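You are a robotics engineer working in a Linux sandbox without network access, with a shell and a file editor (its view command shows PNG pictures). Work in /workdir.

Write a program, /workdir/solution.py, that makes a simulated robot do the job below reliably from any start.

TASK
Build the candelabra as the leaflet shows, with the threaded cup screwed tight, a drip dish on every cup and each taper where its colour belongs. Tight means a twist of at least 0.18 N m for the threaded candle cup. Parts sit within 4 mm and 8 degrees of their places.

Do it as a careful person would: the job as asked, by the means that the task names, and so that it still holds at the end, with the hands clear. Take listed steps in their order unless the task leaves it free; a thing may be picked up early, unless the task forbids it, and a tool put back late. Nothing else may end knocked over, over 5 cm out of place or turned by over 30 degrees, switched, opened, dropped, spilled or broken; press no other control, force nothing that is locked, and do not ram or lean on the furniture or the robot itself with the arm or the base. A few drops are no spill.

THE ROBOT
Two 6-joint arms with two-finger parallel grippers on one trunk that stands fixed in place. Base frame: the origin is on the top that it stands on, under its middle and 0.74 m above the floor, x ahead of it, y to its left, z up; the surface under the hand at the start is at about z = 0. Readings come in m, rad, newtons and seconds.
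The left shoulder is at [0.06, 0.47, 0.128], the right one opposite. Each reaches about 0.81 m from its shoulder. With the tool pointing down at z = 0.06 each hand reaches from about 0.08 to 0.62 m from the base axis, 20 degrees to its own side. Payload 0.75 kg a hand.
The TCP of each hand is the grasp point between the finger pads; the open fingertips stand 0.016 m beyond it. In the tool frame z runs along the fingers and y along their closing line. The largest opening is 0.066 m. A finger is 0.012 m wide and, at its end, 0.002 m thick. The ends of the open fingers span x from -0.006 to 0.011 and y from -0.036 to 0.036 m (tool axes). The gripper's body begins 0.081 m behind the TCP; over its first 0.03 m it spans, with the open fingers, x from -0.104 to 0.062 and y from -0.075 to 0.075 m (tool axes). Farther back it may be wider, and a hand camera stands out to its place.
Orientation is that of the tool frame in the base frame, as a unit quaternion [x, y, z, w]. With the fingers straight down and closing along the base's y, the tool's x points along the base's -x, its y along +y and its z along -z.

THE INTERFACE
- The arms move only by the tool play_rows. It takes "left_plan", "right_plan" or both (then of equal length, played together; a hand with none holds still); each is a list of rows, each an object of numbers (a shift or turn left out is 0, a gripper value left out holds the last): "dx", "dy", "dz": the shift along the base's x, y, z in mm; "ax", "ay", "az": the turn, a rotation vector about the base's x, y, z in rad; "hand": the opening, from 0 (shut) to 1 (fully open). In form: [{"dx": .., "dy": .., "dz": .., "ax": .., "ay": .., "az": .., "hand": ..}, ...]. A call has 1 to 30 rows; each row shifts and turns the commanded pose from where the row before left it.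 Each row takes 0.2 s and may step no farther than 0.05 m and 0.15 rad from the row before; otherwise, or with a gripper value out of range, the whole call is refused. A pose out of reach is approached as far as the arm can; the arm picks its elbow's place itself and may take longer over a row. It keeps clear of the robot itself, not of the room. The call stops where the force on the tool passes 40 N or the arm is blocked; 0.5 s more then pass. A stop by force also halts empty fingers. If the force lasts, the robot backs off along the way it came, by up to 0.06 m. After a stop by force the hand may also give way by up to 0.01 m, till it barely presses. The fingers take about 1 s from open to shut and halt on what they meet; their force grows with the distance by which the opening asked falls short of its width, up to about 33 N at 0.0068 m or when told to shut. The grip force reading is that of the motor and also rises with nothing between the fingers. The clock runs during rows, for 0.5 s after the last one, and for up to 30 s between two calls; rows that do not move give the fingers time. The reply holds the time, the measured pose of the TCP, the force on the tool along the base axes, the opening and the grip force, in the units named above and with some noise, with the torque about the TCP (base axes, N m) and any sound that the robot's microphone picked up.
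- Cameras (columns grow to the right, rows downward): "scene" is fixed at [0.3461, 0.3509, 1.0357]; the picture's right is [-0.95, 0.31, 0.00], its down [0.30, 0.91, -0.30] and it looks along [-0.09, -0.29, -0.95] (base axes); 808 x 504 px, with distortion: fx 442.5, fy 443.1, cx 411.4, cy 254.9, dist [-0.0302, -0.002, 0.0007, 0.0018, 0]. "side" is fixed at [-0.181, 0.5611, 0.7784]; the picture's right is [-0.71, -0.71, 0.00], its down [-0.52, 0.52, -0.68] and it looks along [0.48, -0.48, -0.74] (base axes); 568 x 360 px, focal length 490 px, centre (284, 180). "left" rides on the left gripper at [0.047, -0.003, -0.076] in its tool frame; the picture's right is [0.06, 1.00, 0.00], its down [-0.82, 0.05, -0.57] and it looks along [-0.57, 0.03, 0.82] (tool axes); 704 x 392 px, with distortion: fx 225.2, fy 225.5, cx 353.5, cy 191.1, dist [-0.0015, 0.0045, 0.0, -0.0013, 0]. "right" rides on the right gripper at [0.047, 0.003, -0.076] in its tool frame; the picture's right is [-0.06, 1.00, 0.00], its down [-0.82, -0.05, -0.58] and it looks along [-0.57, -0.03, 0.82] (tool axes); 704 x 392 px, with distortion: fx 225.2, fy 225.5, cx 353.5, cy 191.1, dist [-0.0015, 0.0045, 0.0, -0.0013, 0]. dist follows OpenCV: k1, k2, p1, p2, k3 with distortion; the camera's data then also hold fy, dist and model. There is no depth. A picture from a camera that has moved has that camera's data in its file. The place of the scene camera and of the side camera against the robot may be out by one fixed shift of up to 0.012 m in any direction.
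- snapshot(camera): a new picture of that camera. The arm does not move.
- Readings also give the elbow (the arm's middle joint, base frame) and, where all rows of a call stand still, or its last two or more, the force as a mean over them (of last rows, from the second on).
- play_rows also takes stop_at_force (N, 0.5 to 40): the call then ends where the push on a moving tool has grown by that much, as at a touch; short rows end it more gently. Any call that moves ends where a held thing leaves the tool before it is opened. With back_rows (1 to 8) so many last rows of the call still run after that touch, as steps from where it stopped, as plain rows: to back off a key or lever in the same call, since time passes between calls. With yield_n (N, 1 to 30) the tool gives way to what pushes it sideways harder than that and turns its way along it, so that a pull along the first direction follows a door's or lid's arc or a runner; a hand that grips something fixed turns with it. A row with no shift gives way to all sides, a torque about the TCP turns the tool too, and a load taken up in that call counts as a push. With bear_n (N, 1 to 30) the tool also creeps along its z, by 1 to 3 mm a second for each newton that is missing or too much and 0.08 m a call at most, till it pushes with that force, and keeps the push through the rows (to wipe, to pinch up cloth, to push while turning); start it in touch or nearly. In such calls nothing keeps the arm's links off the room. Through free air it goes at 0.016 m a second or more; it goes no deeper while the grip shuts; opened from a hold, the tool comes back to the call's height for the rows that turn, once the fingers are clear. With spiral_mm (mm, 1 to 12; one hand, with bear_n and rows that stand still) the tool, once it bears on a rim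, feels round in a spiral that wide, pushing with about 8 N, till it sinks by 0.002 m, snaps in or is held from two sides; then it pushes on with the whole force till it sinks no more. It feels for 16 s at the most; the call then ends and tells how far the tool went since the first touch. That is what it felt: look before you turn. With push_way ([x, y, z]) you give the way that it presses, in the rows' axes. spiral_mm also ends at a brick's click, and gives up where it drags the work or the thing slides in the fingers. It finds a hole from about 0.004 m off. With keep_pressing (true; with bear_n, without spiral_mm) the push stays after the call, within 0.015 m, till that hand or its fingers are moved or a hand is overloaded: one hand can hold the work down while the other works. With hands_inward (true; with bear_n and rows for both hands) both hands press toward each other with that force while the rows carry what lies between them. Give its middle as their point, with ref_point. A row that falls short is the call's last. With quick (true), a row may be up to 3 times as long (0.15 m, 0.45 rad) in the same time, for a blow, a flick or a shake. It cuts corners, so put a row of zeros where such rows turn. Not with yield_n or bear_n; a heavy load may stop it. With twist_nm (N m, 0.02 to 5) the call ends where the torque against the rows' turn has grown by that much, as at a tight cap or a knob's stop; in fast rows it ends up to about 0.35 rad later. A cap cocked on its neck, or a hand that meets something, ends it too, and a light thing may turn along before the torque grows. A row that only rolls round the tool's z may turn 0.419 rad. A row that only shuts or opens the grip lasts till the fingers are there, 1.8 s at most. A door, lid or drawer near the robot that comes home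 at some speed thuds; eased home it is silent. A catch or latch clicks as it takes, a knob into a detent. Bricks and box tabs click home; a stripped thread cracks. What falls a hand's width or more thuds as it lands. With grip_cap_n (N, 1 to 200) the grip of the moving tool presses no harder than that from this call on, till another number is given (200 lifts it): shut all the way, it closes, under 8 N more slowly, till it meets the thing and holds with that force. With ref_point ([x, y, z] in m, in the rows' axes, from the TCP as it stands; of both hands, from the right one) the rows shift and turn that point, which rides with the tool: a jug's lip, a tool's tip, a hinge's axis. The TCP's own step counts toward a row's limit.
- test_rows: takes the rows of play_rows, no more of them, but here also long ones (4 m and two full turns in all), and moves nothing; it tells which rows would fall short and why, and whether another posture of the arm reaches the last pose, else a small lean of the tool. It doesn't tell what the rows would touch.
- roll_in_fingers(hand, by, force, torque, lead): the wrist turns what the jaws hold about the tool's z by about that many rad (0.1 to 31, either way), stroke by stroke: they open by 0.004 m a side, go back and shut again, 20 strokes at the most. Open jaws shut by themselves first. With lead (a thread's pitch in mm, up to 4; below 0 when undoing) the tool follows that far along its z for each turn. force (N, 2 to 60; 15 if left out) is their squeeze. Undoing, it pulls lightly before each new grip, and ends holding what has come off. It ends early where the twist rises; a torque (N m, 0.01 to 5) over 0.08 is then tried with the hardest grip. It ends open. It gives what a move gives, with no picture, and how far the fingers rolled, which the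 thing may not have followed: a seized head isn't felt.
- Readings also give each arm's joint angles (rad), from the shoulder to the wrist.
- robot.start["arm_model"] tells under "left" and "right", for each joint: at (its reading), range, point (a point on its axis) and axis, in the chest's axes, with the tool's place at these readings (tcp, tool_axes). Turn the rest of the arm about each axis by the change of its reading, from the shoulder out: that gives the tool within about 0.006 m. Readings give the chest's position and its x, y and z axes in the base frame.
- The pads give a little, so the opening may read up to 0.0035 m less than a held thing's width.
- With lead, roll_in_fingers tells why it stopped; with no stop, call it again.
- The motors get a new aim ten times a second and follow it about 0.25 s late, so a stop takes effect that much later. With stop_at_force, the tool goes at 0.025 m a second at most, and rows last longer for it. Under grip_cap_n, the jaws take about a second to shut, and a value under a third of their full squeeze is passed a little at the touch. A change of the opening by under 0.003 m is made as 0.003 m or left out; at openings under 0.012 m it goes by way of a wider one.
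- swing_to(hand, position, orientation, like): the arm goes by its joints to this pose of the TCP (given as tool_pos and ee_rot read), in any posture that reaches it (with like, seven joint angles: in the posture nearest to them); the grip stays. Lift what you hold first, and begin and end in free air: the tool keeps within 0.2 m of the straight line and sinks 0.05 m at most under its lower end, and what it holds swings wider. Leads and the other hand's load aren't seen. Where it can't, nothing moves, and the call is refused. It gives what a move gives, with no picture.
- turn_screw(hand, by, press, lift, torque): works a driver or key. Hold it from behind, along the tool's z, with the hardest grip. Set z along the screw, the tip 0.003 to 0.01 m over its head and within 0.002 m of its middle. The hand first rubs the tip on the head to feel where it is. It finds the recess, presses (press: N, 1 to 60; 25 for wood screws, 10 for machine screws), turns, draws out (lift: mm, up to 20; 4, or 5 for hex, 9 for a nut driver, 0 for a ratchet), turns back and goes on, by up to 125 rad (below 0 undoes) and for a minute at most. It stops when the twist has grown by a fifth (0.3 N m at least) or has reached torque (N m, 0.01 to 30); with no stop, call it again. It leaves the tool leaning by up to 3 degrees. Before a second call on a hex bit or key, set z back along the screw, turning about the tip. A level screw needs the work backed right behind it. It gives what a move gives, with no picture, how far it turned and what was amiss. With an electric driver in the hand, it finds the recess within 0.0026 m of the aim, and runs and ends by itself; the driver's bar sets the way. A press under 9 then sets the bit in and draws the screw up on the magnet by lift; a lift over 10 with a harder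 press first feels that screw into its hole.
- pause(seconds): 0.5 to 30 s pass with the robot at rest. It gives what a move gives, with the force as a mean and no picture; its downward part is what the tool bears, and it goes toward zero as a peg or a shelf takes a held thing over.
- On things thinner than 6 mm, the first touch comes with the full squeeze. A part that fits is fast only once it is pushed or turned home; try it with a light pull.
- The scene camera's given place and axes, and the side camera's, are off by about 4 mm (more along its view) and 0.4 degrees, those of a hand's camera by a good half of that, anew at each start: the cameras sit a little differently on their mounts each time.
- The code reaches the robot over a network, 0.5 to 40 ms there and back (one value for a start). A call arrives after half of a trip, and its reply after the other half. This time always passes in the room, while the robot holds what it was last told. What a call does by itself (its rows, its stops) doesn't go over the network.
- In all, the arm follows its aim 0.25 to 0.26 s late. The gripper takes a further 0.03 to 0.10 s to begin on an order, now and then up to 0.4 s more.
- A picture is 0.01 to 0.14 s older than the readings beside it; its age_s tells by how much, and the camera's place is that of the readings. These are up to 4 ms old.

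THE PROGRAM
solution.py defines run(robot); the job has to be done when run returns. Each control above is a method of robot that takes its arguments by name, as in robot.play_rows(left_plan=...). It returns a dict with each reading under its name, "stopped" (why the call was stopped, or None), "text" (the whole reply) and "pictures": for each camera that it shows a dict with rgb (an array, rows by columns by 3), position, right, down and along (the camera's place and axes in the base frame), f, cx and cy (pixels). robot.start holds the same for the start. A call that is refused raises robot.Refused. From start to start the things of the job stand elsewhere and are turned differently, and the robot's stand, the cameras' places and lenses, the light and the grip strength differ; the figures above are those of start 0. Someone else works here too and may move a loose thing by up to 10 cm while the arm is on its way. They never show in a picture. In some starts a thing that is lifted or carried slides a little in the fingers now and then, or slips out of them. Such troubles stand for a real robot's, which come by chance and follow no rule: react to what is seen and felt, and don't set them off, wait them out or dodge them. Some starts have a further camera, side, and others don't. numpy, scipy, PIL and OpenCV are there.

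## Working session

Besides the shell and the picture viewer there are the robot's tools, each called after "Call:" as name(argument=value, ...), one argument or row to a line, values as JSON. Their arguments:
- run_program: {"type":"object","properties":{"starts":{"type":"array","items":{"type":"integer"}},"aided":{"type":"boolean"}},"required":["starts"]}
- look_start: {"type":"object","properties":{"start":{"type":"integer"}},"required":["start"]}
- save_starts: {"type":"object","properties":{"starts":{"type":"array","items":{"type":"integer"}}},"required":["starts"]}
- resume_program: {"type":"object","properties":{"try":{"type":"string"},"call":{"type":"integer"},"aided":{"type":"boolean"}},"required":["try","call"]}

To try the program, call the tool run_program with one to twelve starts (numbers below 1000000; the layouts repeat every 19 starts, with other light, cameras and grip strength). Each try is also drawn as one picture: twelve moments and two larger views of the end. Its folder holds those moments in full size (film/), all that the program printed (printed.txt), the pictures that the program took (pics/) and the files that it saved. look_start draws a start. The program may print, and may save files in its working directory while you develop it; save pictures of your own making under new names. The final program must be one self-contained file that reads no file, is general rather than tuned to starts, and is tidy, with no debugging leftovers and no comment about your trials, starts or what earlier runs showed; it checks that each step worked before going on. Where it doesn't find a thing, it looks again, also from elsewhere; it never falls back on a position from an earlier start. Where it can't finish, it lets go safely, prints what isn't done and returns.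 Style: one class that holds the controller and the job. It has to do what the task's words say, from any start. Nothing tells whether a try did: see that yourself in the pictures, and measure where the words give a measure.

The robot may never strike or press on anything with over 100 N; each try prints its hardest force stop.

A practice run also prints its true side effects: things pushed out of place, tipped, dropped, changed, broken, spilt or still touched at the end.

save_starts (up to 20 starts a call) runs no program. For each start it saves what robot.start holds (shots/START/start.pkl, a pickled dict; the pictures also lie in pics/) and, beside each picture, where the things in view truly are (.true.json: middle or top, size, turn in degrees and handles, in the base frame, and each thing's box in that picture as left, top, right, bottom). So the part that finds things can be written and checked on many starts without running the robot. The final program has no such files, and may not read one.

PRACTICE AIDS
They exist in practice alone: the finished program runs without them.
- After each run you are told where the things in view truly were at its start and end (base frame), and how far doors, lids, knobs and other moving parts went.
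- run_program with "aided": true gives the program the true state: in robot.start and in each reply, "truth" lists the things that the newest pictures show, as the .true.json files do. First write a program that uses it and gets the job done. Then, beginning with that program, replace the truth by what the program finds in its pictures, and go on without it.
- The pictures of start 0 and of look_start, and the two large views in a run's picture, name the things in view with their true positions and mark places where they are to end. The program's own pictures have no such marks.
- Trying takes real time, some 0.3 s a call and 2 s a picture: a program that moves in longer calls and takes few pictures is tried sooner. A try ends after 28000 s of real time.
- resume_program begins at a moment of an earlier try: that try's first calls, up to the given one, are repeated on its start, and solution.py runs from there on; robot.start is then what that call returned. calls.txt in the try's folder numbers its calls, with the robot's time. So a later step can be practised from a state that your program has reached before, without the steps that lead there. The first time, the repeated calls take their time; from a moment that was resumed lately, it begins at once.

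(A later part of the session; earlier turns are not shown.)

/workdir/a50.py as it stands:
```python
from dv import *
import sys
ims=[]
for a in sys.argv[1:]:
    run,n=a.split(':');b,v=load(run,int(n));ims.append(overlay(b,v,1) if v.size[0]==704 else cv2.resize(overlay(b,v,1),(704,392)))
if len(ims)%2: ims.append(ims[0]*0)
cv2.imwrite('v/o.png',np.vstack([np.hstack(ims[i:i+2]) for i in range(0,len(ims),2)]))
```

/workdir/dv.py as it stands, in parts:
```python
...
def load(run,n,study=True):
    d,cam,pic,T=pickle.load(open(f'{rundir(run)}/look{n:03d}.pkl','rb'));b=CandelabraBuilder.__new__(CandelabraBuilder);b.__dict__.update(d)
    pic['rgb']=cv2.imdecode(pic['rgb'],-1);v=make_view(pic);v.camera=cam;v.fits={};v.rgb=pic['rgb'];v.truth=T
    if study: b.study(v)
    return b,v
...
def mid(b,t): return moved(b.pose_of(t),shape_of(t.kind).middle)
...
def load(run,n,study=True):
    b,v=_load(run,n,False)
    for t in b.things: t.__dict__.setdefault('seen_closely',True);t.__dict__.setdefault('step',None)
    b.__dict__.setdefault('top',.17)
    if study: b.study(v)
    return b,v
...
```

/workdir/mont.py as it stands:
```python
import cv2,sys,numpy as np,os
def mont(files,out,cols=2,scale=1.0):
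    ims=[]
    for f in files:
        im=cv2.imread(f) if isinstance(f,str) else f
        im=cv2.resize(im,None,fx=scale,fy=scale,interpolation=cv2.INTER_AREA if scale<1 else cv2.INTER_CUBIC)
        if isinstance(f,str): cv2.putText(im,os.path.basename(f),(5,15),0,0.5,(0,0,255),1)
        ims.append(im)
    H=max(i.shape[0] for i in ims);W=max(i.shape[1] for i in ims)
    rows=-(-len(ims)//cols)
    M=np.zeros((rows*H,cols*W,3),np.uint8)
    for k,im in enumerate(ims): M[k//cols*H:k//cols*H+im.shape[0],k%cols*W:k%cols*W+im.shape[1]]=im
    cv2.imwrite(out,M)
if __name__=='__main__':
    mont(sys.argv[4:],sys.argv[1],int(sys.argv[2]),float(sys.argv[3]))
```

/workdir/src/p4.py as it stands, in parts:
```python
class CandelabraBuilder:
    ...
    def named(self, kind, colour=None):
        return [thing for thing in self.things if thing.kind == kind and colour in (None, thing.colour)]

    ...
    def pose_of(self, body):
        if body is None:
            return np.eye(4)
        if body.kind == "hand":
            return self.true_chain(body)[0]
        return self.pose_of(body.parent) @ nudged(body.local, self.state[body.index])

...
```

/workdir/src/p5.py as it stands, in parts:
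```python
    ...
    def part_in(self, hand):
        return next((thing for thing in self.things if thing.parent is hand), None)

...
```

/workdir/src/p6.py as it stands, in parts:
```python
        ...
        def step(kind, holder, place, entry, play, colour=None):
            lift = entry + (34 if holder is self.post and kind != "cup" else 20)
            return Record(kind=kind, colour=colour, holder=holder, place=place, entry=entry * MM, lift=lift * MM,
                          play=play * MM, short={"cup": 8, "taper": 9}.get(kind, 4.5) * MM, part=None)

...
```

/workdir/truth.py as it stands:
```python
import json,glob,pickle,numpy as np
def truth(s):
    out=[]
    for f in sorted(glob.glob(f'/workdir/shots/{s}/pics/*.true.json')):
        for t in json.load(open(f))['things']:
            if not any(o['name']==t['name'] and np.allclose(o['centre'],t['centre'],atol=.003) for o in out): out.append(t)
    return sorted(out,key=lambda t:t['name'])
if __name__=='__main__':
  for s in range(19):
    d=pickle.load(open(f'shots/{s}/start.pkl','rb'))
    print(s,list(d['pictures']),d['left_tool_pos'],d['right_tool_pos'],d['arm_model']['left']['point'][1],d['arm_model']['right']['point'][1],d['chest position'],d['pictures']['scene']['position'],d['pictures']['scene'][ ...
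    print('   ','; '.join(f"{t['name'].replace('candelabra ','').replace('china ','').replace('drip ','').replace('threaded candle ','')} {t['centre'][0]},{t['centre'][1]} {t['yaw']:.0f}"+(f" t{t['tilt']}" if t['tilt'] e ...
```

```bash
cd /workdir && sed -n '/^506 /,/^540 /p' runs/033_start8/log.txt | cut -c1-150 | grep -v trim; sed -n '/^550 /,/^570 /p' runs/033_start8/log.txt | cut -c1-150| grep -v trim;  sed -n '/^600 /,/^613 /p' runs/033_start8/log.txt | cut -c1-150| grep -v trim; cat a76.py | head -20; python a50.py 033_start8:518 033_start8:523 033_start8:528 033_start8:608
```

```text
506 842s leg taper right 1 4.93 40.06
   look 509 right: lea!54 foo+65 tap+88 tap+94 tap+83 tap+59 tap+82 rac!37
   look 511 right: lea!46 foo+86 tap+96 rac!53
513 856s grip taper 17.20
   look 515 right: foo+67 tap+97 rac!54
   look 519 right: tap+94 dis+67
   look 521 right: sho!45 tap+97 dis+76
521 869s line [0.6 -2.3 -5.4 | 0.5 -0.0 0.3]
   look 523 right: sho!29 tap+96 dis+85
523 870s line [0.4 -0.1 -1.3 | 0.5 0.1 0.1]
   look 525 right: sho!29 tap+95 dis+75
525 872s line [-0.1 -0.2 -0.7 | 0.5 0.1 -0.0]
526 873s down [-0.8 -0.3 -21.6 | 0.0 0.0 0.0]
527 874s down [-0.7 -0.7 -20.4 | 0.0 0.0 0.0]
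527 874s lowered 0 [-0.7 -0.7 -20.4 | 0.0 0.2 0.2]
   look 528 right: sho!35 tap+96 dis+76
528 874s looked 0 [-0.8 -0.5 -20.0 | 0.4 0.3 0.1]
   look 530 right: sho!33 tap+97 dis+82
530 876s line [-0.0 0.6 -4.7 | 0.4 0.2 -0.3]
   look 535 right: sho!35 tap+95 dis+85
535 883s line [0.3 -0.2 0.5 | 0.3 0.5 -0.2]
536 884s down [0.1 -0.8 -20.4 | 0.0 0.0 0.0]
537 885s down [0.2 -0.9 -20.5 | 0.0 0.0 0.0]
537 885s lowered 1 [0.2 -0.9 -20.5 | -0.4 0.2 0.1]
   look 538 right: sho!44 tap+94 dis+76
538 885s looked 1 [0.1 -0.3 -20.2 | 0.3 0.6 -0.0]
   look 540 right: sho!31 tap+96 dis+77
540 886s line [-0.1 1.2 -0.2 | 0.8 0.7 -0.3]
550 898s down [0.9 -2.0 -20.3 | 0.0 0.0 0.0]
550 898s lowered 2 [0.9 -2.0 -20.3 | -0.2 0.7 -0.3]
   look 551 right: sho!38 tap+89 dis+77
551 898s looked 2 [0.3 -0.5 -19.7 | 1.0 1.3 -0.2]
   look 553 right: sho!18 tap+93 dis+77
553 900s line [0.4 2.4 0.4 | 1.8 1.8 -0.5]
   look 560 right: sho+62 tap+96 dis+75
560 909s line [0.9 -1.0 1.4 | -0.3 0.6 0.3]
   look 564 right: sho+67 tap+93 dis+75
564 914s line [-0.3 -0.1 2.0 | -0.1 0.7 0.2]
   look 570 right: sho!52 tap+95 dis+84
570 922s line [0.6 -0.7 -1.5 | -0.3 1.0 0.2]
600 960s line [0.1 0.1 -2.3 | -0.4 1.5 -0.0]
603 964s TROUBLE the taper can't be lined up
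603 964s CHK
   look 605 scene: foo!46 tap!100 tap!88 tap!50 tap!100
   look 608 right: tap+93
608 968s TROUBLE the short arm is out of sight
608 968s CHK
   look 609 scene: foo!49 tap!100 tap!88 tap!62 tap!100
   look 612 right: tap+93
612 973s TROUBLE the short arm is out of sight
612 973s CHK
   look 613 scene: foo!77 tap!92 tap!76 tap!38 tap!100
   look 616 right: tap+96
616 976s TROUBLE the short arm is out of sight
616 976s CHK
   look 617 scene: foo!72 tap!100 tap!92 tap!50 tap!100
   look 620 right: tap+90
620 980s TROUBLE the short arm is out of sight
620 980s CHK
   look 621 scene: foo!67 tap!100 tap!88 tap!58 tap!100
   look 624 right: tap+95
624 982s TROUBLE the short arm is out of sight
624 982s CHK
   look 625 scene: foo!71 tap!100 tap!96 tap!62 tap!100
   look 628 right: lea+98 foo+86 lon+72 tap+96 tap+92 tap+70 rac+97
630 993s down [0.3 0.5 -7.5 | 0.0 0.0 0.0]
631 994s down [-0.7 -1.2 -4.8 | 0.0 0.0 0.0]
632 994s down [-0.8 -2.9 -4.9 | 0.0 0.0 0.0]
633 996s down [-1.2 -4.1 -4.4 | 0.0 0.0 0.0]
634 996s down [-2.2 -5.2 -4.4 | 0.0 0.0 0.0]
637 999s CHK
   look 637 right: lea+96 foo+95 lon+72 sho!49 tap+83 tap+95 tap+69 rac+62
   look 639 scene: foo!95 tap!84 tap!79 tap!56 tap!52 tap!72
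639 1001s leg taper right 2 1.32 26.28
   look 642 right: foo+95 lon!49 sho+88 tap+66 tap+92 tap+69 tap!100 rac!39
   look 644 right: foo+100 lon+68 sho!53 tap+62 tap+99 tap!39
646 1017s grip taper 17.50
   look 648 right: lea+79 foo+98 tap+72 tap+99 tap+65 rac!42
   look 651 right: lea+100 foo+80 lon+68 tap+92 dis!0
653 1027s down [-0.3 0.1 -8.4 | 0.0 0.0 0.0]
654 1028s down [-1.3 -1.5 -4.5 | 0.0 0.0 0.0]
655 1029s down [-1.2 -3.1 -4.2 | 0.0 0.0 0.0]
656 1030s down [-1.3 -3.3 -3.9 | 0.0 0.0 0.0]
659 1033s CHK
   look 659 right: lea+100 foo+82 lon+71 tap+98
   look 660 scene: foo!95 tap!32 tap!76 tap!44 tap!56 tap!24
660 1033s leg taper right 1 6.29 40.13
   look 664 right: lea!51 tap+99 tap+94 tap+83 tap+99 rac+99
   look 666 right: lea+77 tap+98 tap+96 tap+89 tap+79 rac+100
668 1053s grip taper 17.50
   look 670 right: lea+80 tap+95 tap+98 tap+97 tap+91 rac+100
   look 674 right: lon+91 sho+85 cup+83 tap+89 dis+98 dis+83 dis+100
   look 676 right: lon+91 sho+87 cup+77 tap+88 dis+97 dis+76 dis+84
676 1066s line [1.0 -0.6 -7.4 | 0.2 0.1 -0.3]
   look 681 right: lon+94 sho+81 cup+85 tap+90 dis+95 dis+80 dis+86
681 1072s line [0.2 0.2 -0.8 | -0.2 0.3 -0.4]
682 1073s down [0.4 0.3 -22.1 | 0.0 0.0 0.0]
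683 1074s down [0.3 0.1 -19.0 | 0.0 0.0 0.0]
684 1075s down [0.4 0.6 -13.0 | 0.0 0.0 0.0]
685 1076s down [-0.1 0.7 -8.9 | 0.0 0.0 0.0]
686 1077s down [-0.4 0.4 -5.9 | 0.0 0.0 0.0]
687 1078s down [-0.5 0.3 -3.2 | 0.0 0.0 0.0]
688 1079s down [-0.2 -0.4 -2.3 | 0.0 0.0 0.0]
688 1079s lowered 0 [-0.2 -0.4 -2.3 | -1.2 0.3 0.2]
   look 689 right: lon+93 sho+84 cup+93 col!43 tap+91 dis+87 dis+93 dis+86
689 1079s looked 0 [-0.1 0.2 -2.7 | -0.6 0.3 0.1]
   look 692 right: sho!93 tap+96 dis+100 dis+71
692 1082s left [0.309, 0.128, 0.129]
692 1082s CHK
   look 693 scene: foo!93 tap!92 tap!76 tap!80 tap!44
693 1082s leg taper right 1 2.60 26.93
   look 696 right: lea!41 foo+84 tap+90 tap+96 rac+68
   look 698 right: lea!42 foo!50 tap+91 tap+91 rac+59
700 1096s grip taper 17.50
   look 702 right: lea+57 foo+78 tap+88 rac+86
   look 705 right: lon+83 sho+69 cup+86 bea!54 col+91 tap+83 tap+96 dis+77 dis+96 dis+83
   look 707 right: foo+72 lon+79 sho!46 cup+92 bea+80 col+92 tap+86 tap+91 dis+84 dis+98 dis+94
707 1105s line [0.2 1.1 -2.0 | 0.5 0.0 -0.5]
   look 712 right: foo+69 lon+81 sho!43 cup+82 bea+79 col+91 tap+85 tap+94 dis+85 dis+96 dis+94
712 1111s line [0.0 -0.1 0.1 | 0.2 0.1 -0.6]
713 1113s down [-0.1 0.2 -20.8 | 0.0 0.0 0.0]
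714 1114s down [0.6 -0.3 -16.7 | 0.0 0.0 0.0]
715 1115s down [0.5 0.6 -11.2 | 0.0 0.0 0.0]
716 1116s down [0.1 0.1 -7.8 | 0.0 0.0 0.0]
717 1116s down [-0.1 0.1 -2.8 | 0.0 0.0 0.0]
718 1117s down [0.0 -0.1 -0.1 | 0.0 0.0 0.0]
718 1117s lowered 0 [0.0 -0.1 -0.1 | 0.1 -0.1 0.0]
   look 719 right: foo+74 lon+78 sho!29 cup+84 bea+83 col+95 tap+89 dis!41 dis+97 dis+77
719 1117s looked 0 [0.2 -0.6 -0.1 | -0.0 0.0 -0.2]
   look 722 right: lon+72 sho+86 cup+62 bea+78 col+90 tap+92 tap+91 dis+76 dis+99 dis+83
722 1121s left [-0.787, -0.373, -0.047]
722 1121s CHK
   look 723 scene: foo!96 tap!100 tap!76 tap!56
723 1121s leg taper left 1 1.70 27.16
   look 729 left: foo+83 lon!26 bea!76 tap+90 tap+100 rac+77
   look 731 left: foo+82 tap+98 tap+99 tap+100 rac+92
733 1144s grip taper 17.50
   look 735 left: foo+86 lon!41 bea!76 tap+100 rac+94
   look 738 left: foo+68 lon+67 sho+80 cup+59 bea+100 col+96 tap+97 tap+90 rac!51 dis+99 dis+82 dis+96 dis+86
   look 740 left: foo+71 lon+68 sho+74 cup+67 bea+94 col+98 tap+99 tap+92 rac+68 dis+98 dis+78 dis+94 dis+82
740 1153s line [2.4 0.3 -6.2 | 0.1 0.1 0.5]
   look 745 left: foo+82 lon+70 sho+74 cup+63 bea+98 col+98 tap+100 tap+90 rac+75 dis+99 dis+77 dis+95 dis+87
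745 1159s line [-0.1 -0.1 -1.2 | 0.5 0.2 0.5]
746 1161s down [0.3 -0.3 -19.6 | 0.0 0.0 0.0]
747 1162s down [0.9 0.3 -16.5 | 0.0 0.0 0.0]
748 1163s down [1.3 -0.1 -10.6 | 0.0 0.0 0.0]
749 1164s down [1.3 -0.0 -7.9 | 0.0 0.0 0.0]
750 1164s down [1.5 0.1 -3.1 | 0.0 0.0 0.0]
751 1165s down [1.6 -0.3 -1.0 | 0.0 0.0 0.0]
751 1165s lowered 0 [1.6 -0.3 -1.0 | 1.1 0.3 1.1]
   look 752 left: foo+84 lon+66 sho+76 cup+59 bea+95 col+99 tap+100 tap+69 rac+100 dis+96 dis+75 dis+87 dis+88
752 1165s looked 0 [0.6 -1.0 -0.8 | 0.5 0.7 1.0]
   look 755 left: lon+68 sho+87 cup+68 col+100 tap+99 tap+96 tap+96 rac+58 dis+99 dis+74 dis+95 dis+93
755 1169s left [0.339, -0.587, 0.074]
755 1169s CHK
   look 756 scene: foo!82 tap!100 tap!60
756 1169s leg taper left 1 1.22 27.14
   look 760 left: tap+99 tap+100 rac+86
   look 762 left: tap+95 tap+98 rac+78
765 1184s grip taper 17.50
   look 767 left: tap+100 tap+100 rac+84
   look 770 left: lea+100 foo+80 lon+62 sho+77 cup+56 bea+97 col+97 tap+94 tap+100 tap!0 dis+91 dis+83 dis+91
   look 772 left: lea+100 foo+77 lon+70 sho+76 cup+75 bea+99 col+91 tap+97 tap+100 dis+97 dis+94 dis+85 dis+80
772 1194s line [0.9 -3.0 -4.8 | -0.3 -0.1 0.2]
   look 778 left: lea+98 foo+80 lon+62 sho+72 bea+94 col+93 tap+100 tap+100 dis+94 dis+94 dis+79 dis+72
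778 1202s line [-1.2 -0.9 -1.2 | 0.6 0.5 0.3]
   look 784 left: lea+98 foo+81 lon+70 sho+65 bea+89 col+91 tap+100 tap+100 dis+98 dis+93 dis+79 dis+63
784 1210s line [0.1 -0.2 0.3 | 0.6 0.5 0.3]
785 1212s down [0.4 -0.2 -20.8 | 0.0 0.0 0.0]
786 1213s down [0.2 0.6 -18.8 | 0.0 0.0 0.0]
787 1214s down [0.2 0.7 -14.7 | 0.0 0.0 0.0]
788 1215s down [0.4 0.5 -10.4 | 0.0 0.0 0.0]
789 1216s down [0.3 0.6 -6.3 | 0.0 0.0 0.0]
790 1216s down [0.3 0.8 -1.7 | 0.0 0.0 0.0]
791 1218s down [-0.1 1.5 -0.3 | 0.0 0.0 0.0]
791 1218s lowered 0 [-0.1 1.5 -0.3 | 1.9 1.3 0.4]
   look 792 left: lea+98 foo+77 lon+69 sho+60 bea+89 col+89 tap+100 tap+100 dis+96 dis+76
792 1218s looked 0 [-0.1 0.2 -0.3 | 0.8 0.8 0.4]
   look 795 left: lea+97 foo+79 lon+76 sho+78 cup+83 bea+96 col+96 tap+97 tap+86 tap+99 tap+76 rac+71 dis+97 dis+85 dis+90 dis+75
795 1222s left [0.066, -0.246, 0.026]
795 1222s CHK
   look 796 scene: foo!96 tap!92
796 1222s leg taper right 1 1.04 14.89
   look 803 right: lea+72 foo!100 tap+99 rac+96
   look 805 right: lea+62 foo!100 tap+97 rac+92
807 1246s grip taper 17.50
   look 809 right: tap+99 rac!51
   look 812 right: lea+100 foo+81 lon+94 sho+64 cup+75 bea+83 col+83 tap+95 tap!24 tap+79 dis+65 dis+70 dis+98
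   look 814 right: lea+100 foo+77 lon+90 sho+65 cup+75 bea+75 col+81 tap+97 tap!12 tap+69 dis+73 dis+67 dis+98
814 1254s line [-1.0 0.8 -7.3 | -0.3 0.3 -0.2]
   look 820 right: lea+100 foo+80 lon+92 sho+66 cup+85 bea+71 col+82 tap+98 tap!0 tap+71 dis+80 dis+70 dis+97
820 1262s line [-0.1 0.1 -2.7 | -0.4 0.4 -0.2]
   look 823 right: lea+100 foo+75 lon+89 sho+61 cup+83 bea+75 col+80 tap+98 tap!0 tap+83 dis+84 dis+72 dis+96
823 1266s line [-0.0 0.1 0.7 | -0.4 0.4 -0.2]
824 1267s down [-0.4 -0.6 -20.4 | 0.0 0.0 0.0]
825 1268s down [-0.0 -0.7 -14.7 | 0.0 0.0 0.0]
826 1269s down [0.4 -0.2 -9.2 | 0.0 0.0 0.0]
827 1270s down [0.4 -0.2 -3.0 | 0.0 0.0 0.0]
828 1271s down [0.3 -0.1 -1.1 | 0.0 0.0 0.0]
828 1271s lowered 0 [0.3 -0.1 -1.1 | -0.4 0.3 -0.0]
   look 829 right: lea+100 foo+85 lon+90 sho+56 cup!76 bea+78 col+96 tap+95 dis+61 dis+80 dis+95
829 1271s looked 0 [0.4 0.0 -1.2 | -0.3 0.3 -0.0]
   look 832 right: lea+100 foo+82 lon+80 sho+73 cup+79 bea+73 col+84 tap+91 tap+59 tap+75 tap+68 dis+72 dis+75 dis+77 dis+99
832 1274s left [0.261, 0.0, -0.243]
832 1274s CHK
   look 833 scene: foo!95
   look 837 scene: lea+100 foo+97 lon+68 sho+59 cup+57 bea+92 col+100 tap+100 tap+91 tap+91 tap+88 tap+100 rac!49 dis+76 dis+68 dis+90 dis+87 dis+78
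837 1285s real 2624 cpu 206
from dv import *
# a76.py kind RUN:n ... zoom on the held (or nearest to the hand) part incl. truth
kind=sys.argv[1].replace('_',' ');ims=[]
for a in sys.argv[2:]:
  run,*ns=a.split(':')
  for n in map(int,ns):
    b,v=load(run,n);h=v.camera.parent;H=b.pose_of(h)[:3,3];c=b.part_in(h) or min([t for t in b.named(kind) if t.local is not None],key=lambda t:np.linalg.norm(mid(b,t)-H),default=None)
    p=mid(b,c) if c and np.linalg.norm(mid(b,c)-H)<.12 else moved(b.pose_of(h),[0,0,.07]);f=v.fits.get(id(c))
    T=sorted([t for t in v.truth if kind.split()[0] in t['name']],key=lambda t:np.linalg.norm(p-t['centre']))
    print(run[4:],n,np.round(p*1000),c and np.round(b.pose_of(c)[:3,2],2),f and 'agr %.2f sup %.2f n%d tab%.2f col%.2f'%(f.agreement,f.support,f.size,f.table,f.colour),T and (np.round(np.array(T[0]['centre'])*1000).tolist(),T[0].get('tilt')),'gap %.1f'%(h.gap*1000))
    ims.append(zoom(b,v,p,max(.05,1.3*shape_of(kind).radius),240));cv2.putText(ims[-1],str(n),(5,15),0,.5,(0,0,255))
while len(ims)%6: ims.append(ims[0]*0)
cv2.imwrite('v/z.png',np.vstack([np.hstack(ims[i:i+6]) for i in range(0,len(ims),6)]))Traceback (most recent call last):
  File "/workdir/a50.py", line 5, in <module>
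    run,n=a.split(':');b,v=load(run,int(n));ims.append(overlay(b,v,1) if v.size[0]==704 else cv2.resize(overlay(b,v,1),(704,392)))
                           ~~~~^^^^^^^^^^^^
  File "/workdir/dv.py", line 46, in load
    b,v=_load2(run,n,False)
        ~~~~~~^^^^^^^^^^^^^
  File "/workdir/dv.py", line 39, in load
    b,v=_load(run,n,False)
        ~~~~~^^^^^^^^^^^^^
  File "/workdir/dv.py", line 21, in load
    d,cam,pic,T=pickle.load(open(f'{rundir(run)}/look{n:03d}.pkl','rb'));b=CandelabraBuilder.__new__(CandelabraBuilder);b.__dict__.update(d)
                            ~~~~^^^^^^^^^^^^^^^^^^^^^^^^^^^^^^^^^^^^^^^
FileNotFoundError: [Errno 2] No such file or directory: '/workdir/runs/033_start8/look518.pkl'
```

```bash
cd /workdir && python a50.py 033_start8:519 033_start8:525 033_start8:560 033_start8:608; python - <<'EOF'
from dv import *
for n in (519,525,528,560,608):
    b,v=load('033_start8',n,False);h=v.camera.parent;p=b.part_in(h);s=b.named('short arm')[0]
    T={t['name']:t for t in v.truth}
    tt=min([t for t in v.truth if 'taper' in t['name']],key=lambda t:np.linalg.norm(t['centre']-mid(b,p)))
    print(n,'taper est',mid(b,p)*1e3,'true',np.array(tt['centre'])*1e3,'seat',(b.pose_of(p.step.holder)@p.step.place)[:3,3]*1e3,[np.array(t['centre'])*1e3 for t in v.truth if 'dish' in t['name']],h.angles)
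EOF
```

```text
519 taper est [137.69  99.38 259.58] true [141.  98. 260.] seat [137.03 101.91 154.08] [array([199.,  50., 183.]), array([259.,  -3., 155.]), array([139., 103., 155.]), array([125., -33., 114.]), array([273., 132., 114.])] [ 1.26  0.54  0.85  0.54  1.37 -1.02]
525 taper est [138.81 100.8  240.73] true [143. 100. 242.] seat [137.9  100.84 154.09] [array([199.,  50., 183.]), array([259.,  -3., 155.]), array([139., 103., 155.]), array([125., -33., 114.]), array([273., 132., 114.])] [ 1.26  0.5   0.98  0.57  1.26 -1.09]
528 taper est [138.98 100.95 234.5 ] true [143.  99. 236.] seat [137.92 100.46 154.09] [array([199.,  50., 183.]), array([259.,  -3., 155.]), array([139., 103., 155.]), array([125., -33., 114.]), array([273., 132., 114.])] [ 1.26  0.49  1.02  0.58  1.23 -1.11]
560 taper est [139.03  98.82 238.99] true [143.  98. 241.] seat [138.22  99.31 154.1 ] [array([199.,  50., 183.]), array([259.,  -3., 155.]), array([139., 103., 155.]), array([125., -33., 114.]), array([273., 132., 114.])] [ 1.25  0.45  1.1   0.63  1.16 -1.16]
608 taper est [139.98  96.65 258.13] true [143.  95. 259.] seat [139.05  97.5  154.12] [array([199.,  50., 183.]), array([259.,  -3., 155.]), array([139., 103., 155.]), array([125., -33., 114.]), array([273., 132., 114.])] [ 1.27  0.36  1.18  0.57  1.04 -0.98]
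```

View /workdir/v/o.png

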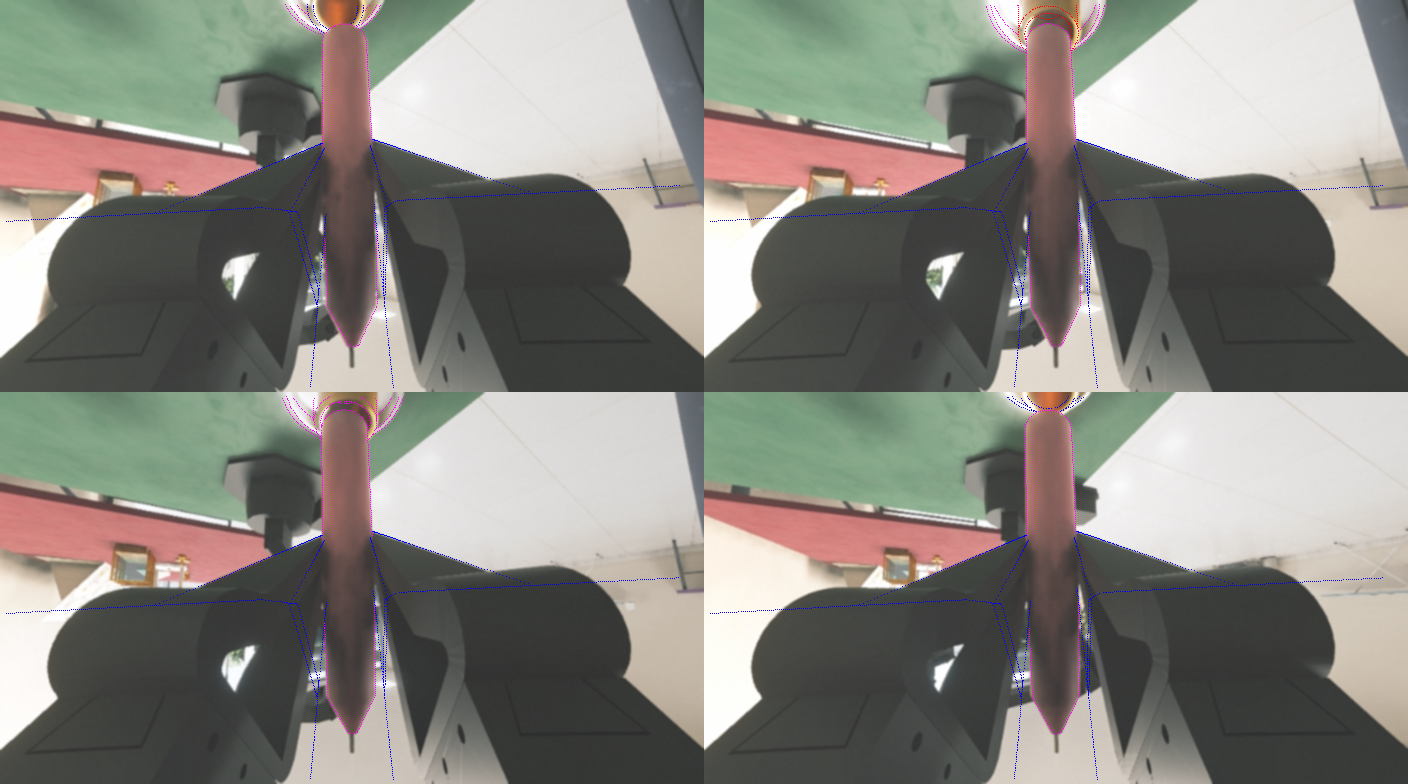

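```bash
cd /workdir && ls && wc -l src/*.py && cat build.sh && cat m29.py && cat P.sh S.sh L.sh
```

```text
L.sh
P.sh
S.sh
a1.py
a10.py
a11.py
a12.py
a13.py
a14.py
a15.py
a16.py
a17.py
a18.py
a19.py
a2.py
a20.py
a21.py
a22.py
a23.py
a24.py
a25.py
a26.py
a27.py
a28.py
a29.py
a3.py
a30.py
a31.py
a4.py
a40.py
a41.py
a42.py
a43.py
a44.py
a45.py
a46.py
a47.py
a48.py
a49.py
a5.py
a50.py
a51.py
a52.py
a53.py
a54.py
a55.py
a56.py
a57.py
a58.py
a59.py
a6.py
a60.py
a61.py
a62.py
a63.py
a64.py
a65.py
a66.py
a67.py
a68.py
a69.py
a7.py
a70.py
a71.py
a72.py
a73.py
a74.py
a75.py
a76.py
a77.py
a78.py
a79.py
a8.py
a80.py
a80b.py
a81.py
a82.py
a83.py
a84.py
a9.py
all.py
armres.npy
ba.pkl
ba.py
ba0.pkl
base.py
build.sh
col.pkl
dims.json
dims0.json
dv.py
e1.py
e2.py
e3.py
e4.py
e6.py
e7.py
e8.py
e_1.py
e_10.py
e_11.py
e_12.py
e_2.py
e_3.py
e_4.py
e_5.py
e_6.py
e_7.py
ed.py
fing.py
fr.pkl
k0.py
kin.py
leaf.pkl
leaf2.pkl
lg.py
m1.py
m2.py
m20.py
m21.py
m22.py
m23.py
m24.py
m25.py
m26.py
m27.py
m28.py
m29.py
m3.py
m4.py
models.py
mont.py
pics
plot.py
runs
selfd.pkl
sh1.py
shots
solution.py
src
src_030
src_031
src_032
src_032pre
src_033
src_ctx3
src_ctx4
src_ctx5
start0
t1.py
tap.npy
truth.py
v
vis.py
z1.py
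z2.py
    46 src/dev.py
   183 src/p1.py
   289 src/p2.py
   232 src/p3.py
   339 src/p4.py
   334 src/p5.py
   654 src/p6.py
  2077 total
#!/bin/bash
cd /workdir; if [ "$1" = final ]; then cat src/p?.py > solution.py; else cat src/p?.py src/dev.py $1 > solution.py; fi; python -c "import ast;ast.parse(open('solution.py').read())"
def guard(b):
    t=b.__class__.tried
    def tried(s,a):
        ok=t(s,a);s.ntrouble=getattr(s,'ntrouble',0)+(not ok)
        if s.ntrouble>=8 or TAP.n>1100 and not s.done: raise SystemError('too much trouble')
        return ok
    b.__class__.tried=tried
def MAIN(b): guard(b);b.build()
#!/bin/bash
cd /workdir; python -c "import dv"; export OMP_NUM_THREADS=1 OPENBLAS_NUM_THREADS=1
timeout 540 python a13.py "list($1)[::2]" > v/a.txt 2>&1 & timeout 540 python a13.py "list($1)[1::2]" > v/b.txt 2>&1; wait; cat v/a.txt v/b.txt | cut -c1-420
#!/bin/bash
# S.sh RUN : compact summary
python - "$@" <<'P'
import sys,glob,re
for run in sys.argv[1:]:
  for d in sorted(glob.glob('/workdir/runs/%s*'%run)):
    out=[];n=0
    for l in open(d+'/log.txt'):
        w=l.split()
        if len(w)<3: continue
        if w[2]=='leg': out.append('%s:%s/%s%s'%(w[0],w[3][:3],w[-4][0],w[-1].split('.')[0])+('x'+w[-3] if w[-3]!='1' else ''))
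        elif w[2]=='lowered': out[-1]+='.'
        elif w[2]=='stroke': out[-1]+='s'
        elif w[2]=='TROUBLE': out.append('!!%s[%s]'%(w[0],' '.join(w[3:]).replace('the ','')[:26]))
        elif w[2]=='accept' and 'twist' not in l and 'torque' not in l: out.append('<%s stop>'%w[0])
        elif w[2]=='real': out.append(' '.join(w[1:]))
    print(d[14:],' '.join(out))
P
#!/bin/bash
# L.sh RUN lo hi [all|look] : log lines between call numbers
awk -v lo=$2 -v hi=$3 -v all=$4 '{n=($1=="look")?$2:$1; if(n+0>=lo && n+0<=hi && ($1=="look" || $2 ~ /^[0-9]+s$/) && (all=="all" || (all=="look" && $3!="trim" && $3!="line") || ($1!="look" && $3!="trim" && $3!="line" && $3!="CHK"))) print}' /workdir/runs/$1*/log.txt | sed 's/  */ /g' | cut -c1-170
```

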